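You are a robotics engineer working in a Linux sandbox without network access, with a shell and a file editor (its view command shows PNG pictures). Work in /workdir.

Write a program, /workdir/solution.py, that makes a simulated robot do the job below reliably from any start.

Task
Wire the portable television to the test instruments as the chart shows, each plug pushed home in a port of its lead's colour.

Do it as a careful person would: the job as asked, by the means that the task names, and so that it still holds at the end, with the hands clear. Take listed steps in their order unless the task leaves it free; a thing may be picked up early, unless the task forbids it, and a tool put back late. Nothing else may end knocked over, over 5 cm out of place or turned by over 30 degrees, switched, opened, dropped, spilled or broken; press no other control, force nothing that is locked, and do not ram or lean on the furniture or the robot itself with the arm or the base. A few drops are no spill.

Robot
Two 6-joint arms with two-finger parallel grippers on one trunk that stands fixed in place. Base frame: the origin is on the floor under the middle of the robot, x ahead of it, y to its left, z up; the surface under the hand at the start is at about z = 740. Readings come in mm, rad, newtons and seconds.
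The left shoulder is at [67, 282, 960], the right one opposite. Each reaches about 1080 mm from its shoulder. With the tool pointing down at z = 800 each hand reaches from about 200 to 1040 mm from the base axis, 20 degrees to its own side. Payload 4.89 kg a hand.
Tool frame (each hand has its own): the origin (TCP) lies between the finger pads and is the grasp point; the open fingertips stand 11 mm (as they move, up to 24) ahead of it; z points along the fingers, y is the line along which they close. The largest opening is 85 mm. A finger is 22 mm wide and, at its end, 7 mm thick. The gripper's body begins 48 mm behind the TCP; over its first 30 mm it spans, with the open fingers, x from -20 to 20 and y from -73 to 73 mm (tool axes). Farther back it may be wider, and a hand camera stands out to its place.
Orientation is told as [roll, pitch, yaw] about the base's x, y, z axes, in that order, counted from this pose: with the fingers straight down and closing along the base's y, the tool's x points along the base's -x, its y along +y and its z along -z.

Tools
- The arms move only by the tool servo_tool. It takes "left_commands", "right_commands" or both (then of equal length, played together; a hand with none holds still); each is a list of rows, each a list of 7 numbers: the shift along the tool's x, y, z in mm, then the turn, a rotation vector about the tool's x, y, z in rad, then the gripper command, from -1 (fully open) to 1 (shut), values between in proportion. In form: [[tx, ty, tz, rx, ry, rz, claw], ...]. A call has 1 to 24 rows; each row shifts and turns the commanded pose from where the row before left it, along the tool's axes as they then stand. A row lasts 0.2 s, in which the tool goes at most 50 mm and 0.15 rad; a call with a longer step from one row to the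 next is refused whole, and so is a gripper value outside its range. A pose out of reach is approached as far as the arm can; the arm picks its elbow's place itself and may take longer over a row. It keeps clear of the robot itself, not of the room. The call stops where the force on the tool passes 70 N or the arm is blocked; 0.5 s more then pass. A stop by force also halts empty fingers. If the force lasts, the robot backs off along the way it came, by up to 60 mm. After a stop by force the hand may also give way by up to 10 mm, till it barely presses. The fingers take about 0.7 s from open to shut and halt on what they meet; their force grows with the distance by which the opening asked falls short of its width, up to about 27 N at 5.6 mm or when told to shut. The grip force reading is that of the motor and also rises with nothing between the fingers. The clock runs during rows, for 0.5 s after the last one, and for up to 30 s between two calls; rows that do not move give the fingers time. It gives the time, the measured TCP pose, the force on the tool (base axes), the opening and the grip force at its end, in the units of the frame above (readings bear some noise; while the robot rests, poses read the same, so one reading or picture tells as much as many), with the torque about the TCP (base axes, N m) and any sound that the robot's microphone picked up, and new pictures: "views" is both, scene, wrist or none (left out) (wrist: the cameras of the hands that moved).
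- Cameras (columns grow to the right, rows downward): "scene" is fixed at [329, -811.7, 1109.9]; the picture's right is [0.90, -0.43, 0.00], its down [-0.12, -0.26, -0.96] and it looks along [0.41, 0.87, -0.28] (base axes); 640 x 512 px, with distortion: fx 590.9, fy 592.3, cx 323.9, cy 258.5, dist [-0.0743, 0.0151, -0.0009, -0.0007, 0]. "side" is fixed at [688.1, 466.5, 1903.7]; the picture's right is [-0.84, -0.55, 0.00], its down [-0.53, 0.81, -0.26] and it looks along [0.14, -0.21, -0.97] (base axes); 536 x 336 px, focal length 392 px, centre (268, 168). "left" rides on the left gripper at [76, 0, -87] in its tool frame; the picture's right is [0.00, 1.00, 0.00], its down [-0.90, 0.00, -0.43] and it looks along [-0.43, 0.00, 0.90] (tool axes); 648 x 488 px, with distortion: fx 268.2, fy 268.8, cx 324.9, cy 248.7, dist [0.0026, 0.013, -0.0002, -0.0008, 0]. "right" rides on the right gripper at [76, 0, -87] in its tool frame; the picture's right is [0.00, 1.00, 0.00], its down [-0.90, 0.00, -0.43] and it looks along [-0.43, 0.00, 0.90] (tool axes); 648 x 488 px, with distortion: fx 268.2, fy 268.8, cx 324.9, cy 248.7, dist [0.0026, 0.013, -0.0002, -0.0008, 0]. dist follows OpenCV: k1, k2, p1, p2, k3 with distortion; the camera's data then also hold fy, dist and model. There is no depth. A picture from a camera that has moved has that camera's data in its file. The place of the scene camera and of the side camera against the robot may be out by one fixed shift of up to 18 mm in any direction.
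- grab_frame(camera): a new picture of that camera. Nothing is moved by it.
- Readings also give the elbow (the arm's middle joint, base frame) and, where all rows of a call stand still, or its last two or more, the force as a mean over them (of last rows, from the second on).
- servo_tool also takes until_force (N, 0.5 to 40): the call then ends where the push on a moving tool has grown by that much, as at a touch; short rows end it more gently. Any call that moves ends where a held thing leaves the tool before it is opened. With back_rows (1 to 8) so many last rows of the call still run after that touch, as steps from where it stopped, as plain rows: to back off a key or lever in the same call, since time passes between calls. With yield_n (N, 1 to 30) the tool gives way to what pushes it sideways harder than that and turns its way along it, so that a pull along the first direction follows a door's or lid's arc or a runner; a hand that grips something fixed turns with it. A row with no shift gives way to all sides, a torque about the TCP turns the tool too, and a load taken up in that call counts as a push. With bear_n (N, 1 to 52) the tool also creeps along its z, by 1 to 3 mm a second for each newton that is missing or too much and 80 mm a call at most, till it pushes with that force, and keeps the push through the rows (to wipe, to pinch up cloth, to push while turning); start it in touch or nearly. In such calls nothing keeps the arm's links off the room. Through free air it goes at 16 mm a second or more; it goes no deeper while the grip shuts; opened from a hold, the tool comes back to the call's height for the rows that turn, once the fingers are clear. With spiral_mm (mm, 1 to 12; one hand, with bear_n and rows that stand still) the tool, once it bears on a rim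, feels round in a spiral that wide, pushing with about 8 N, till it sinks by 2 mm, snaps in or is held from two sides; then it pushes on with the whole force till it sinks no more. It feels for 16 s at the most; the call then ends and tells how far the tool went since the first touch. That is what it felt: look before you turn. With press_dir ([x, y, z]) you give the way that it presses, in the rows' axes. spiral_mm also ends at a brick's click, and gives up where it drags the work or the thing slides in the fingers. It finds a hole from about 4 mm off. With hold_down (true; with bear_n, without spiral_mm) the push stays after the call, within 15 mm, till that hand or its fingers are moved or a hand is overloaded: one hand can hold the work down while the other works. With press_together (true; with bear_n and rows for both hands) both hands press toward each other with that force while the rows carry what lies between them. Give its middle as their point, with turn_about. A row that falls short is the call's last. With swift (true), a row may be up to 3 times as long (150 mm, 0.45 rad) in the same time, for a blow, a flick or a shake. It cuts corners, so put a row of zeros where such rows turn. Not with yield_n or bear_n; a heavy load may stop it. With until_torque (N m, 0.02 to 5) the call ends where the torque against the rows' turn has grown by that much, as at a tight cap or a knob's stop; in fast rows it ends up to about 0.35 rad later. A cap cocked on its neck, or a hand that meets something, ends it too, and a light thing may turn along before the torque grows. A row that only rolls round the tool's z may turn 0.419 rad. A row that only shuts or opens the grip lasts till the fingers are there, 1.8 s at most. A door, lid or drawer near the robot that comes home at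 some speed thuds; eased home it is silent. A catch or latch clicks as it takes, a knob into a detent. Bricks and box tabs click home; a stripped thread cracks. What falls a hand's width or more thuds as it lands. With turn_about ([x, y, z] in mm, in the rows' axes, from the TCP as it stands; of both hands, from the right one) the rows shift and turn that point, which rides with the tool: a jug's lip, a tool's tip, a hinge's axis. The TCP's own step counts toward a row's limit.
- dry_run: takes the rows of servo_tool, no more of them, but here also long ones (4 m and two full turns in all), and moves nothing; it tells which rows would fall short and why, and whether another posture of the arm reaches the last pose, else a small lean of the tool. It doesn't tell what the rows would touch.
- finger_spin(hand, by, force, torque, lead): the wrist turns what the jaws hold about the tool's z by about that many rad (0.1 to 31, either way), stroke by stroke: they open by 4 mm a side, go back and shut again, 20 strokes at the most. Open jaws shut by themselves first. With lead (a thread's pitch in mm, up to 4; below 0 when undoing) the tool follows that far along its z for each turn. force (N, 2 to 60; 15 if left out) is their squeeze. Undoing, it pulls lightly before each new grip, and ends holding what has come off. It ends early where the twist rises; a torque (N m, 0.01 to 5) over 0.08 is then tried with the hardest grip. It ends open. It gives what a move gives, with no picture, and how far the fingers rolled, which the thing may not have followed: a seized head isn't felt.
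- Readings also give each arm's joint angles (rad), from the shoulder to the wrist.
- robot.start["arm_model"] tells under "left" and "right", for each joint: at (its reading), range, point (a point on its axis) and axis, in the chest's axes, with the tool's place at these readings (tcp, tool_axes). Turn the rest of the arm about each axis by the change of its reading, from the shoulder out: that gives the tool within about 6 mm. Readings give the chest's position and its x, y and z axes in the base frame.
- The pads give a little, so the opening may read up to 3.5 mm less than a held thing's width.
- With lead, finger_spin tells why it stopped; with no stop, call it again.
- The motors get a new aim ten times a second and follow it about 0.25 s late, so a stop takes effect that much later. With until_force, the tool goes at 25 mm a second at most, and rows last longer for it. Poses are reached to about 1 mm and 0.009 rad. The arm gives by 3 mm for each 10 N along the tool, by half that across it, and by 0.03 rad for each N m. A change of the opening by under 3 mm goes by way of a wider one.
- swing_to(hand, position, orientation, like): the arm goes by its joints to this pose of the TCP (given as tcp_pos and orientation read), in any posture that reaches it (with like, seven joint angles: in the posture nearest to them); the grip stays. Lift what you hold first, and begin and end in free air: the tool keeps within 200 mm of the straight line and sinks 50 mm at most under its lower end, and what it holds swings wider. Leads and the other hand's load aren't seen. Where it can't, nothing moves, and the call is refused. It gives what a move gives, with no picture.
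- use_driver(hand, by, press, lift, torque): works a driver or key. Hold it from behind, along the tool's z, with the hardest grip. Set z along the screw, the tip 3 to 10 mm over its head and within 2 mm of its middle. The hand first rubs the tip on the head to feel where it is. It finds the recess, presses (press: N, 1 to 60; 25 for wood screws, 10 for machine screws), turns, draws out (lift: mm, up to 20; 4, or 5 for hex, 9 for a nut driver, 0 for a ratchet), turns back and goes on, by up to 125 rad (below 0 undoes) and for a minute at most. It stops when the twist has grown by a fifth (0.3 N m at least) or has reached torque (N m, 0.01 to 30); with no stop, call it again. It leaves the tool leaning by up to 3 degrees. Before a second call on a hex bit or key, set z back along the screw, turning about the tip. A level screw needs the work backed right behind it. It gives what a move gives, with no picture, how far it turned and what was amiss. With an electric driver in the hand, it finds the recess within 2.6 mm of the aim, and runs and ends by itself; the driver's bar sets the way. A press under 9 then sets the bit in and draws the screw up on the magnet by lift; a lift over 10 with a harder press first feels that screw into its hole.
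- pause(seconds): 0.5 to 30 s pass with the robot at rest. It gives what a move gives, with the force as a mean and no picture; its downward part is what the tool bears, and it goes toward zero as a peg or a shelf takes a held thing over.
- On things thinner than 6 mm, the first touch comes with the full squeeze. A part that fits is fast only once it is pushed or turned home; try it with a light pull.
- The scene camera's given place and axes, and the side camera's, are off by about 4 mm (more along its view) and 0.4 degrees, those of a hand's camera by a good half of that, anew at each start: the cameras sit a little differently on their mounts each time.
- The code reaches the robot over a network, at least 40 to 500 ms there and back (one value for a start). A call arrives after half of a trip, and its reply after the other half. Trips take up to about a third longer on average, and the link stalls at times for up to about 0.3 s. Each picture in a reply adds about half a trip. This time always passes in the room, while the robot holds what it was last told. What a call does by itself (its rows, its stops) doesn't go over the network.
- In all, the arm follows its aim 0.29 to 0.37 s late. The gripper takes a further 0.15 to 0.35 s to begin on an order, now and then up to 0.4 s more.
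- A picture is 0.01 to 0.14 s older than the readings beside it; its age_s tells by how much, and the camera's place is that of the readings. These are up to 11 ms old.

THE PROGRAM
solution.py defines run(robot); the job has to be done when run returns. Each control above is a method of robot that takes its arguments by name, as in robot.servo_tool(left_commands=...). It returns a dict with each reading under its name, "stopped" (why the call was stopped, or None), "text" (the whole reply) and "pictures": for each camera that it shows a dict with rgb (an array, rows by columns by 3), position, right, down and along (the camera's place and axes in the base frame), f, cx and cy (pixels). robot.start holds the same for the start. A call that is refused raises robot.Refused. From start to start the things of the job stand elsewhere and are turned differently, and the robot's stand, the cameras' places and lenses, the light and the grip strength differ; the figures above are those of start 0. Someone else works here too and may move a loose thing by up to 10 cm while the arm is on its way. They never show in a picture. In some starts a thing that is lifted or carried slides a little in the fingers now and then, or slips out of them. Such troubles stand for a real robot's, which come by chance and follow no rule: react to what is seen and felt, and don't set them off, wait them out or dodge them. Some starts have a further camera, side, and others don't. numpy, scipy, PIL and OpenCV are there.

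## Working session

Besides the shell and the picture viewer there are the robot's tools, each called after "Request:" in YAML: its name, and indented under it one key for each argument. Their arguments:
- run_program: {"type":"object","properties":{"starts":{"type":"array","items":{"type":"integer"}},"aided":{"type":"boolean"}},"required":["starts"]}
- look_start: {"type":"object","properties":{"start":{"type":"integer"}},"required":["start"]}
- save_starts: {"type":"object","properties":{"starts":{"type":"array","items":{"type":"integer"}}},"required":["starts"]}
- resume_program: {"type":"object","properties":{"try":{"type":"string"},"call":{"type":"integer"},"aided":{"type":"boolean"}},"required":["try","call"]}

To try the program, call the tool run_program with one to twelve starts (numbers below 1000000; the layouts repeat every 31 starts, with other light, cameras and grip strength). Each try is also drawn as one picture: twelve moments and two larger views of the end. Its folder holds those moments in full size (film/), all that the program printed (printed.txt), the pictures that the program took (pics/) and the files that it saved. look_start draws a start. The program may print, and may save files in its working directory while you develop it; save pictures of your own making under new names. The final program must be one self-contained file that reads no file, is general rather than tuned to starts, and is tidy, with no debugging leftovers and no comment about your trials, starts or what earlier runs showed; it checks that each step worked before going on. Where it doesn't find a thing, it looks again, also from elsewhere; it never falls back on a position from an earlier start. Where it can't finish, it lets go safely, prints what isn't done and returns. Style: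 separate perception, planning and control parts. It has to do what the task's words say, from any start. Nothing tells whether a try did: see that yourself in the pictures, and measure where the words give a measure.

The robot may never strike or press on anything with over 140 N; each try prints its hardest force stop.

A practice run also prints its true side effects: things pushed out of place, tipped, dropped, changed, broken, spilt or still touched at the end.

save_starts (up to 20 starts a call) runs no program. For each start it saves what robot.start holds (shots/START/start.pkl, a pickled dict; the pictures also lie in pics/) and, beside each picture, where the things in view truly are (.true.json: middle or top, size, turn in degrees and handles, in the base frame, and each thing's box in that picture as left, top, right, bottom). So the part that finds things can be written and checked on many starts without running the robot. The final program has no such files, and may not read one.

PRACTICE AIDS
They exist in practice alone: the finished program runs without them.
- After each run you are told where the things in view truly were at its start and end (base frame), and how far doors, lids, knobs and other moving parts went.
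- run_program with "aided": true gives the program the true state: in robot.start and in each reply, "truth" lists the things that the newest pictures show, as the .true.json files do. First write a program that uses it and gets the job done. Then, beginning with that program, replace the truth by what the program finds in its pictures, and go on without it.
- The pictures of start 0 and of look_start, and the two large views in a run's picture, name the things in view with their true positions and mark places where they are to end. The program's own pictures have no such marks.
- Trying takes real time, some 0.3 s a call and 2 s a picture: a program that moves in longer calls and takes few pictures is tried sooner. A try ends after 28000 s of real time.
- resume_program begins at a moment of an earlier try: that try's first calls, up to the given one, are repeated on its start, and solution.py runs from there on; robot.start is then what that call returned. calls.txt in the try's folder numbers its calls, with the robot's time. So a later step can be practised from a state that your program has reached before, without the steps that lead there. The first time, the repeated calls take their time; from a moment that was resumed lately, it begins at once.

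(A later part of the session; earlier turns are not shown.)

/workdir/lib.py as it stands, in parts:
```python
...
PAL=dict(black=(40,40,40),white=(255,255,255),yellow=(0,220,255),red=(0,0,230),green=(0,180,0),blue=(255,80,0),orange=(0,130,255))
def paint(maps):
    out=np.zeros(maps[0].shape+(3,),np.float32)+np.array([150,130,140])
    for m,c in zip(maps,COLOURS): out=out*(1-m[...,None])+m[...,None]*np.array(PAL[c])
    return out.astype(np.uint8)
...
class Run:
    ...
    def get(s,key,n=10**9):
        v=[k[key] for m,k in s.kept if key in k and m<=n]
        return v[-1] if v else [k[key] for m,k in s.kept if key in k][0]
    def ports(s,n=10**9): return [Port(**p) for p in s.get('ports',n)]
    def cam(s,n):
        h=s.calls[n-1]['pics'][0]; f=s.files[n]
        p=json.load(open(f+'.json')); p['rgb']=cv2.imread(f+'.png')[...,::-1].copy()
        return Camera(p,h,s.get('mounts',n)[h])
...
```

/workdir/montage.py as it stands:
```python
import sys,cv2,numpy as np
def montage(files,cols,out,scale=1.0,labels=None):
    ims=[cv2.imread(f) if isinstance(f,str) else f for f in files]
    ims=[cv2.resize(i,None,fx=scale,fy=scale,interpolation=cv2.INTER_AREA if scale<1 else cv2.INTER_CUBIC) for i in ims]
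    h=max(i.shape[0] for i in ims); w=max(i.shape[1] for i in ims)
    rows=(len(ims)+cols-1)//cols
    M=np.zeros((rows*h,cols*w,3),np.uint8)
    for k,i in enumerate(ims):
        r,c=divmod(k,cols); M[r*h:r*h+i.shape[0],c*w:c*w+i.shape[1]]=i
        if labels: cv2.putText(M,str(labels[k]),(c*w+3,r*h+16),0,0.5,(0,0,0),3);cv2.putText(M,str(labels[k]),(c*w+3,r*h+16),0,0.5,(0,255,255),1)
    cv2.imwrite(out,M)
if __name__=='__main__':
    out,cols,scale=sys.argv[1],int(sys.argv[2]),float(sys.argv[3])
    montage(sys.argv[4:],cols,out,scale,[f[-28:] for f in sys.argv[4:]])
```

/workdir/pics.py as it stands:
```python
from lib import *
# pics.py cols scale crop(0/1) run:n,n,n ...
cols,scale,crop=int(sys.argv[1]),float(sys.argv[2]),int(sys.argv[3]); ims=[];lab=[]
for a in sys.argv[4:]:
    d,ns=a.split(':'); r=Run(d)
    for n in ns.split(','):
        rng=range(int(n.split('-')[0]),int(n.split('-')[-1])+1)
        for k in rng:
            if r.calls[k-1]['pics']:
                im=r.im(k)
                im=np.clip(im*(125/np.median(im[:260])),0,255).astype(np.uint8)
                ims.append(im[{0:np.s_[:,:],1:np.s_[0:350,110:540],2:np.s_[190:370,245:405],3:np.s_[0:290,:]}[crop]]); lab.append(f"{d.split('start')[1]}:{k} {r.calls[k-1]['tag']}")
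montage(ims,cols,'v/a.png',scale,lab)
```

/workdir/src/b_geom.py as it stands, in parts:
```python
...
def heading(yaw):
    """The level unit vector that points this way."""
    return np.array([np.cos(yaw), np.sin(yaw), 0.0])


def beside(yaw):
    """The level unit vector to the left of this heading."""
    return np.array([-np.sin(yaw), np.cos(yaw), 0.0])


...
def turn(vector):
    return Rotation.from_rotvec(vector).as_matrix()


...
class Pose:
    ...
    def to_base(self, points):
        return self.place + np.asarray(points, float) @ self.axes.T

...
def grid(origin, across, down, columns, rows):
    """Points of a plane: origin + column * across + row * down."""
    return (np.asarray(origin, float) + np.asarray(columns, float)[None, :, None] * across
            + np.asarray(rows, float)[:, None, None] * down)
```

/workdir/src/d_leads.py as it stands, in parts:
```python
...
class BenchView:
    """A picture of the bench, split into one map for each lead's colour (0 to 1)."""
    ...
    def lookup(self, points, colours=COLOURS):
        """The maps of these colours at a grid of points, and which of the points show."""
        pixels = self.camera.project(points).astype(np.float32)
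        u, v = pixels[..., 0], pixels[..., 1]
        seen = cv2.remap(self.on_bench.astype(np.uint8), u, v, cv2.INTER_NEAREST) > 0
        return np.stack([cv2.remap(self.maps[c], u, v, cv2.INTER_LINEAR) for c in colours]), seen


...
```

View /workdir/v/a.png

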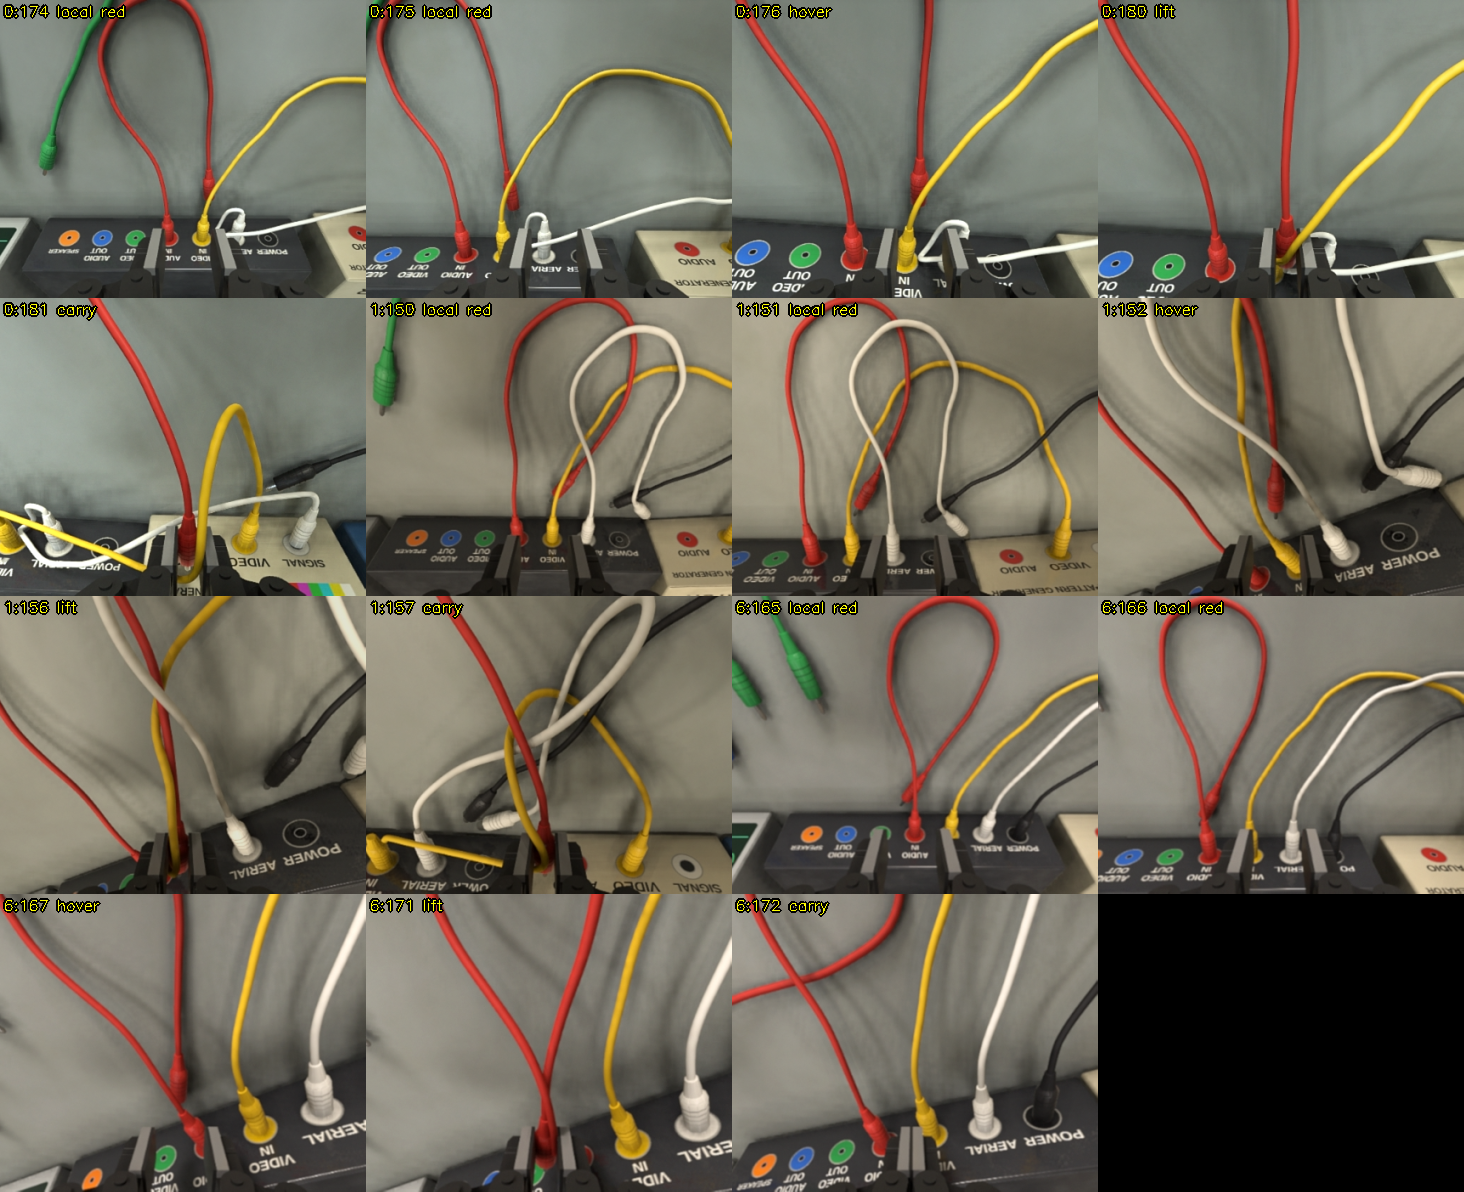

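```bash
cd /workdir && cat > t5.py <<'E'
from lib import *
def carve(views,xs,ys,zs):
    out=np.zeros((len(zs),7,len(xs),len(ys)),np.float32)
    for k,z in enumerate(zs):
        pts=grid([0,0,z],beside(0),heading(0),ys,xs)
        lo=np.ones((7,len(xs),len(ys)),np.float32); n=np.zeros((len(xs),len(ys)))
        for v in views:
            m,seen=v.lookup(pts)
            lo=np.minimum(lo,np.where(seen,m,1)); n+=seen
        out[k]=lo*(n==len(views))
    return out
ims=[];lab=[]
for a in sys.argv[1:]:
    d,n=a.split(':'); r=Run(d); n=int(n); P=r.ports()
    V=[BenchView(r.cam(k),P) for k in (n-2,n-1,n)]
    yc=V[1].camera.place[1]
    xs=np.arange(640,890,1.5);ys=np.arange(yc-190,yc+190,1.5);zs=np.arange(742,830,2.)
    t=time.time();C=carve(V,xs,ys,zs)
    top=paint(C.max(0)); side=paint(C.max(3).transpose(1,0,2)[:,::-1]); 
    occ=C.max(1); zz=(occ*zs[:,None,None]).sum(0)/np.maximum(occ.sum(0),1e-3)
    hm=cv2.applyColorMap(np.clip((zz-740)*255/50,0,255).astype(np.uint8),cv2.COLORMAP_JET); hm[occ.max(0)<0.4]=90
    for p in P:
        for im in (top,hm): cv2.circle(im,(int((p.centre[1]-ys[0])/1.5),int((p.centre[0]-640)/1.5)),3,PAL[p.colour],-1)
    ims.append(np.vstack([top,hm])); lab.append(a[9:])
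montage(ims,4,'v/a.png',1.5,lab)
E
python3 t5.py 007_start1:55 007_start1:85 007_start2:85 007_start4:106 007_start5:100 007_start6:121 007_start3:272 007_start5:233
```

```text
(no output)
```

View /workdir/v/a.png

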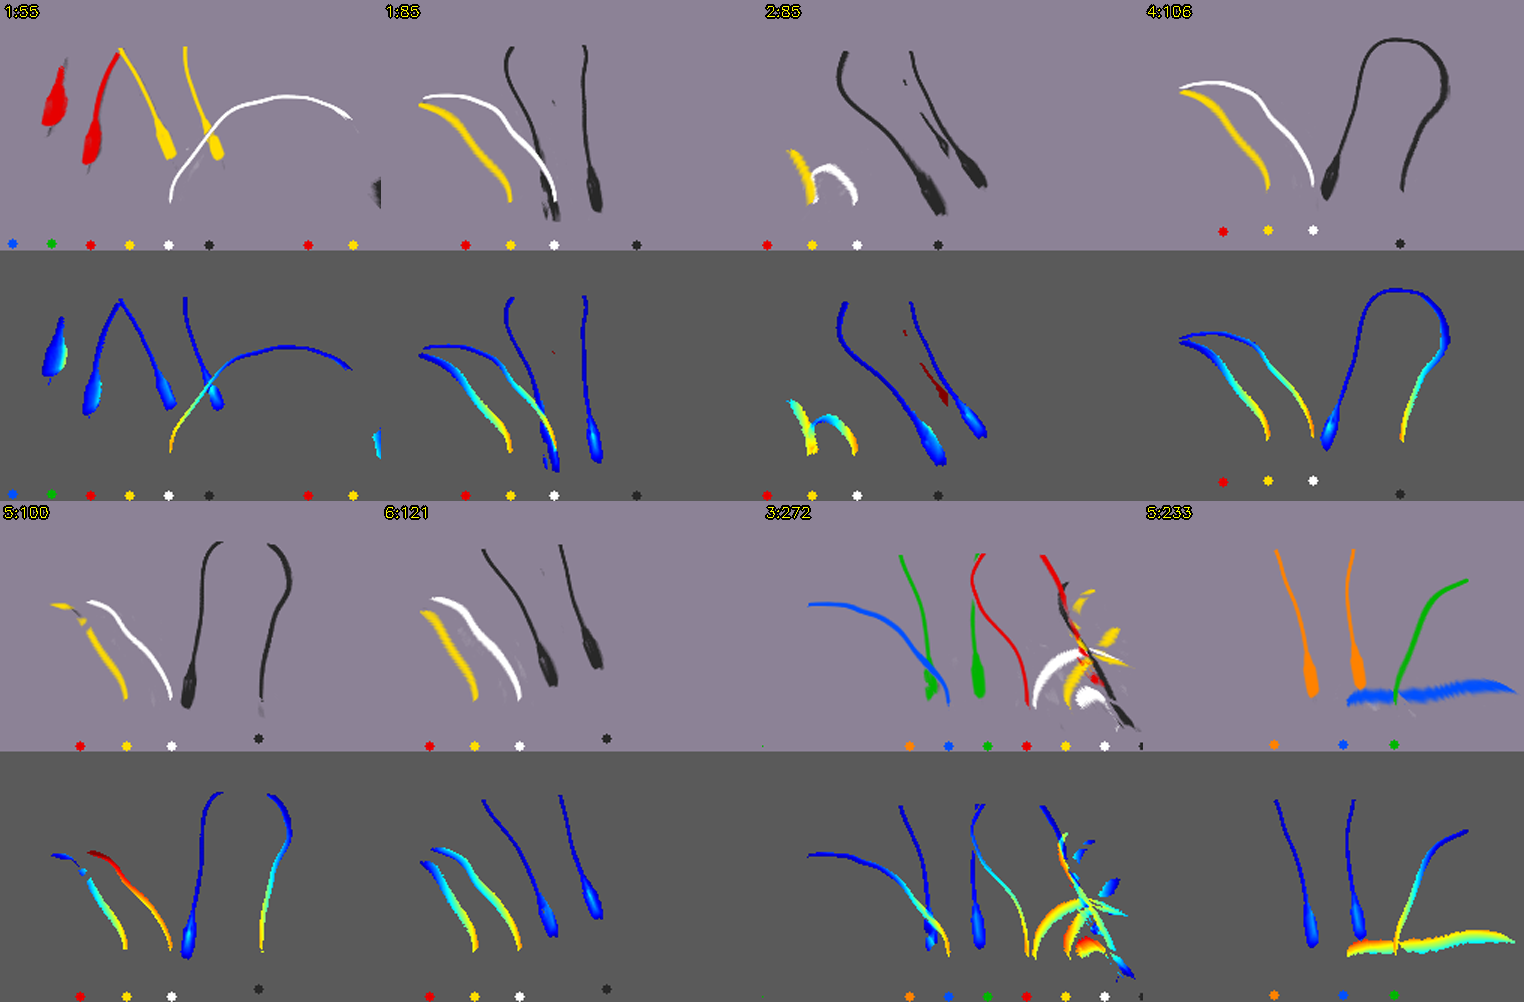

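```bash
cd /workdir && python3 pics.py 9 1.15 2 007_start5:30-32,60-62,90-92,129-131,160-162,190-192,238-240,253-255,144-145 007_start4:60-62,220-222,286-288 007_start3:141-143,60-62,93-95
```

```text
(no output)
```

View /workdir/v/a.png

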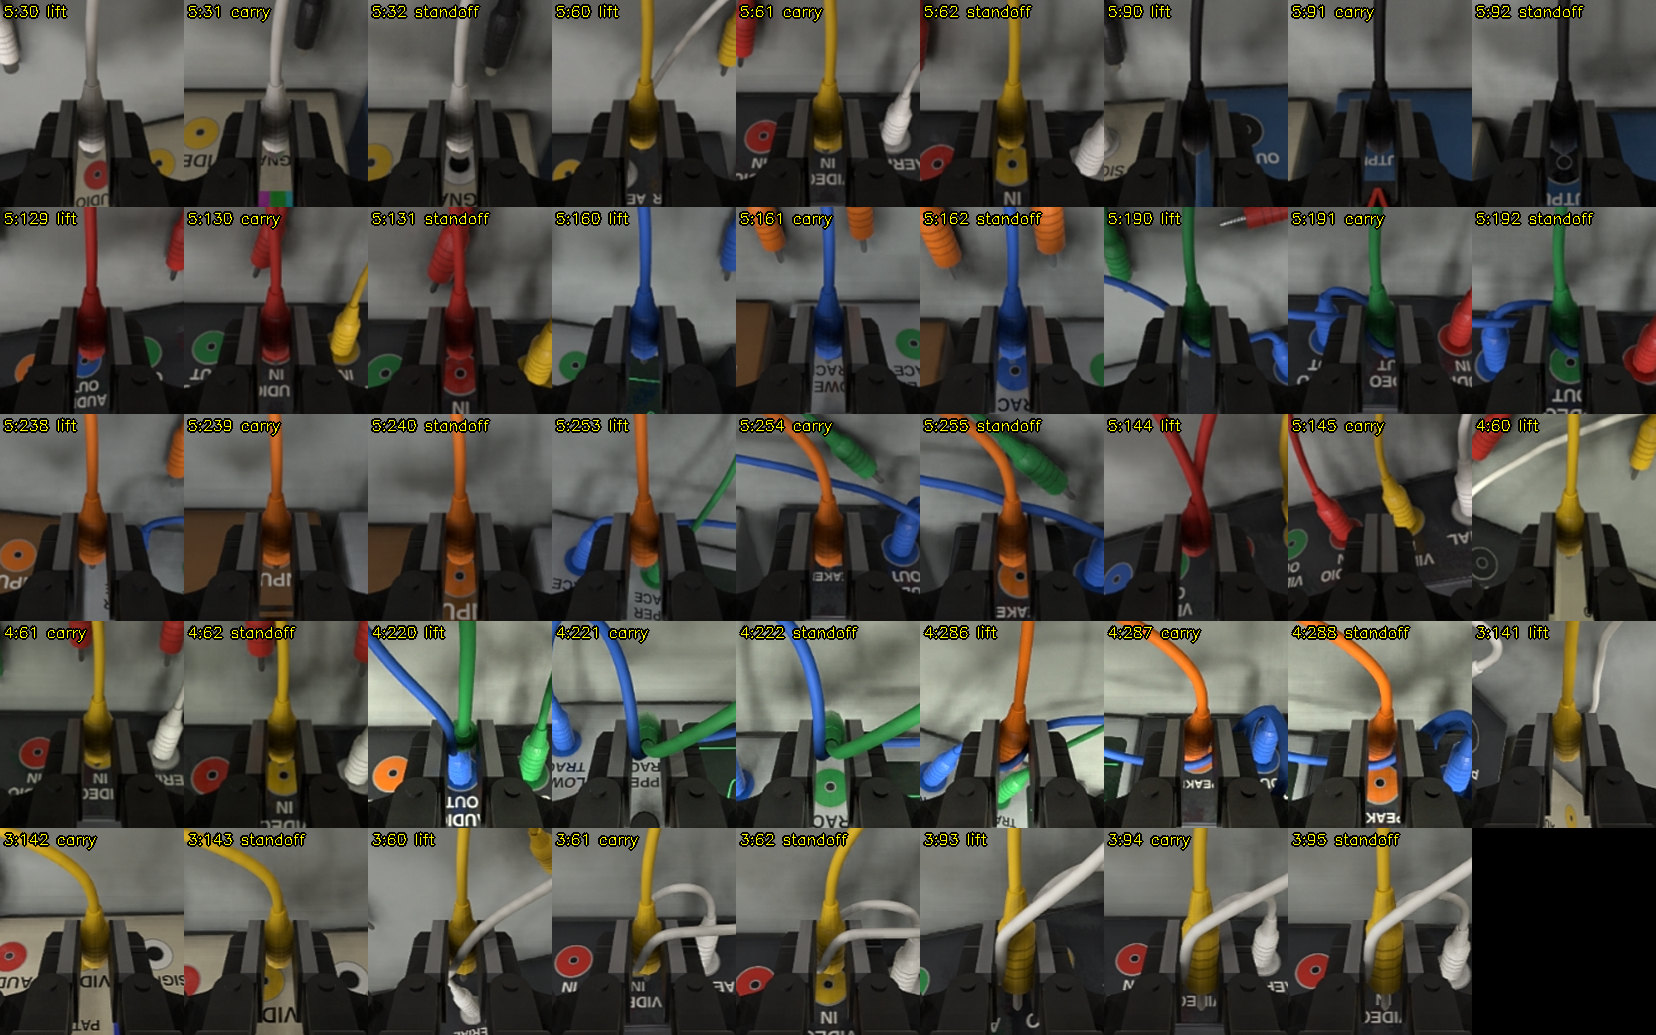

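```bash
cd /workdir && cat > t6.py <<'E'
from lib import *
for d in sorted(glob.glob(f'runs/{sys.argv[1]}*')):
    r=Run(d); out=[]
    for c in r.calls:
        n=c['n']
        if c['tag']=='standoff':
            h=c['hand']; row=[]
            def rel(k,kp=None):
                pose=r.pose(kp or k); best=None
                for t in r.calls[k-1].get('truth',[]):
                    if 'plug' in t['name']:
                        lev=pose.axes@turn([0,np.radians(20),0]).T if 0 else pose.axes
                        e=np.array(t['centre'])-pose.to_base([0,0,23.5])
                        y=np.arctan2(-pose.axes[0,1],pose.axes[1,1])
                        v=np.array([e@heading(y),e@beside(y),e[2]])
                        if np.linalg.norm(v)<22 and abs(v[1])<6: best=(t['name'][:3],v,t['tilt'])
                return best
            a=rel(n-6,n-3); b=[rel(k) for k in (n-2,n-1,n)]
            if a and all(b):
                dv=[x[1]-a[1] for x in b]; big=max(np.abs(v[[0,2]]).max() for v in dv)>1.4 or max(abs(x[2]-90) for x in b)>2
                out.append(f"{a[0]}{n}"+(' ['+' '.join(f"{v[0]:.1f},{v[2]:.1f},{x[2]-90}" for v,x in zip(dv,b))+']' if big else f'({a[1][0]:.0f})'))
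    print(d[9:],' '.join(out[:11]))
E
python3 t6.py 007
```

```text
start0 whi32(6) whi47(6) yel62(8) yel95(8) yel110(8) bla125 [-0.0,0.8,3 -0.6,0.7,3 0.2,0.0,3] red167(8) red182(9) red215(8) red248 [2.2,-0.6,-4 1.9,-1.6,-4 1.4,-1.2,-4] gre396 [0.3,-0.6,0 0.1,-0.4,0 -0.0,0.6,10]
start1 whi32(7) whi47(6) yel62(8) yel77(9) bla92(6) bla107 [-2.4,-7.3,-38 -2.1,-7.2,-36 -2.5,-7.0,-37] red143(6) red158 [1.8,-1.2,0 0.9,-0.5,0 0.6,-0.9,1] red191 [-4.6,-0.3,-17 -4.2,-0.2,-17 -4.1,-1.0,-18] red224 [-0.5,0.1,-20 -0.7,0.1,-19 -0.5,0.3,-19] gre372(8)
start2 whi32(7) whi47 [-0.2,-0.7,0 -0.1,-0.9,1 -0.4,-0.8,3] yel62(7) yel77(6) bla92(7) bla107 [-4.8,-10.0,-52 -5.1,-10.6,-55 -4.8,-10.7,-55] red152(7) red179 [4.2,1.9,7 4.3,1.8,7 3.5,2.0,7] red212 [0.4,-0.0,10 0.5,-0.4,10 0.7,0.1,10] gre336(9) gre369(8)
start3 whi32(5) whi47(5) yel62 [-0.2,-0.7,3 0.5,-0.3,3 -0.0,-0.1,3] yel128(9) yel143 [1.5,0.8,-6 1.1,0.3,-7 0.8,0.8,-7] bla176(6) bla191 [-3.2,-6.9,-46 -3.8,-7.1,-48 -4.5,-7.1,-49] red224(9) gre279(8) gre303 [-0.9,0.1,-10 -1.0,-0.4,-11 -0.1,-0.6,-10]
start4 whi32(6) whi47(7) yel62(7) yel83(9) bla98(7) bla131(7) red146(8) red161 [2.1,-0.6,-4 1.7,0.4,-1 1.5,0.9,-2] gre207(8) gre222 [-1.7,-7.5,-31 -4.4,-11.6,-49 -4.9,-11.2,-49] gre255 [-0.1,0.2,-4 -0.1,-0.1,-4 -0.2,-0.0,-4]
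start5 whi32(4) whi47(5) yel62(8) yel77(8) bla92(5) bla116(7) red131(7) gre192(9) gre225(8)
start6 whi32(6) whi47(6) yel65 [-2.6,0.5,3 -2.2,0.4,3 -2.1,0.5,3] yel98(12) yel113(9) bla128(5) bla143 [0.5,-0.6,0 1.4,-0.1,0 1.2,-1.0,0] red158(7) gre321(10) gre354(11) gre387 [2.0,-0.9,-2 1.6,-0.5,-2 1.6,-0.7,-2]
start7 whi32(6) whi47(6) yel62 [1.5,0.2,-13 0.8,0.4,-12 1.5,0.1,-12] bla107(6) bla131 [-12.6,-14.1,-77 -12.6,-14.3,-76 -11.9,-14.3,-76] red176(8) red209 [-0.1,-0.4,-3 0.4,-0.2,-2 -0.1,-0.3,-2] red242(1) red275(7) gre423(7) gre456(6)
```

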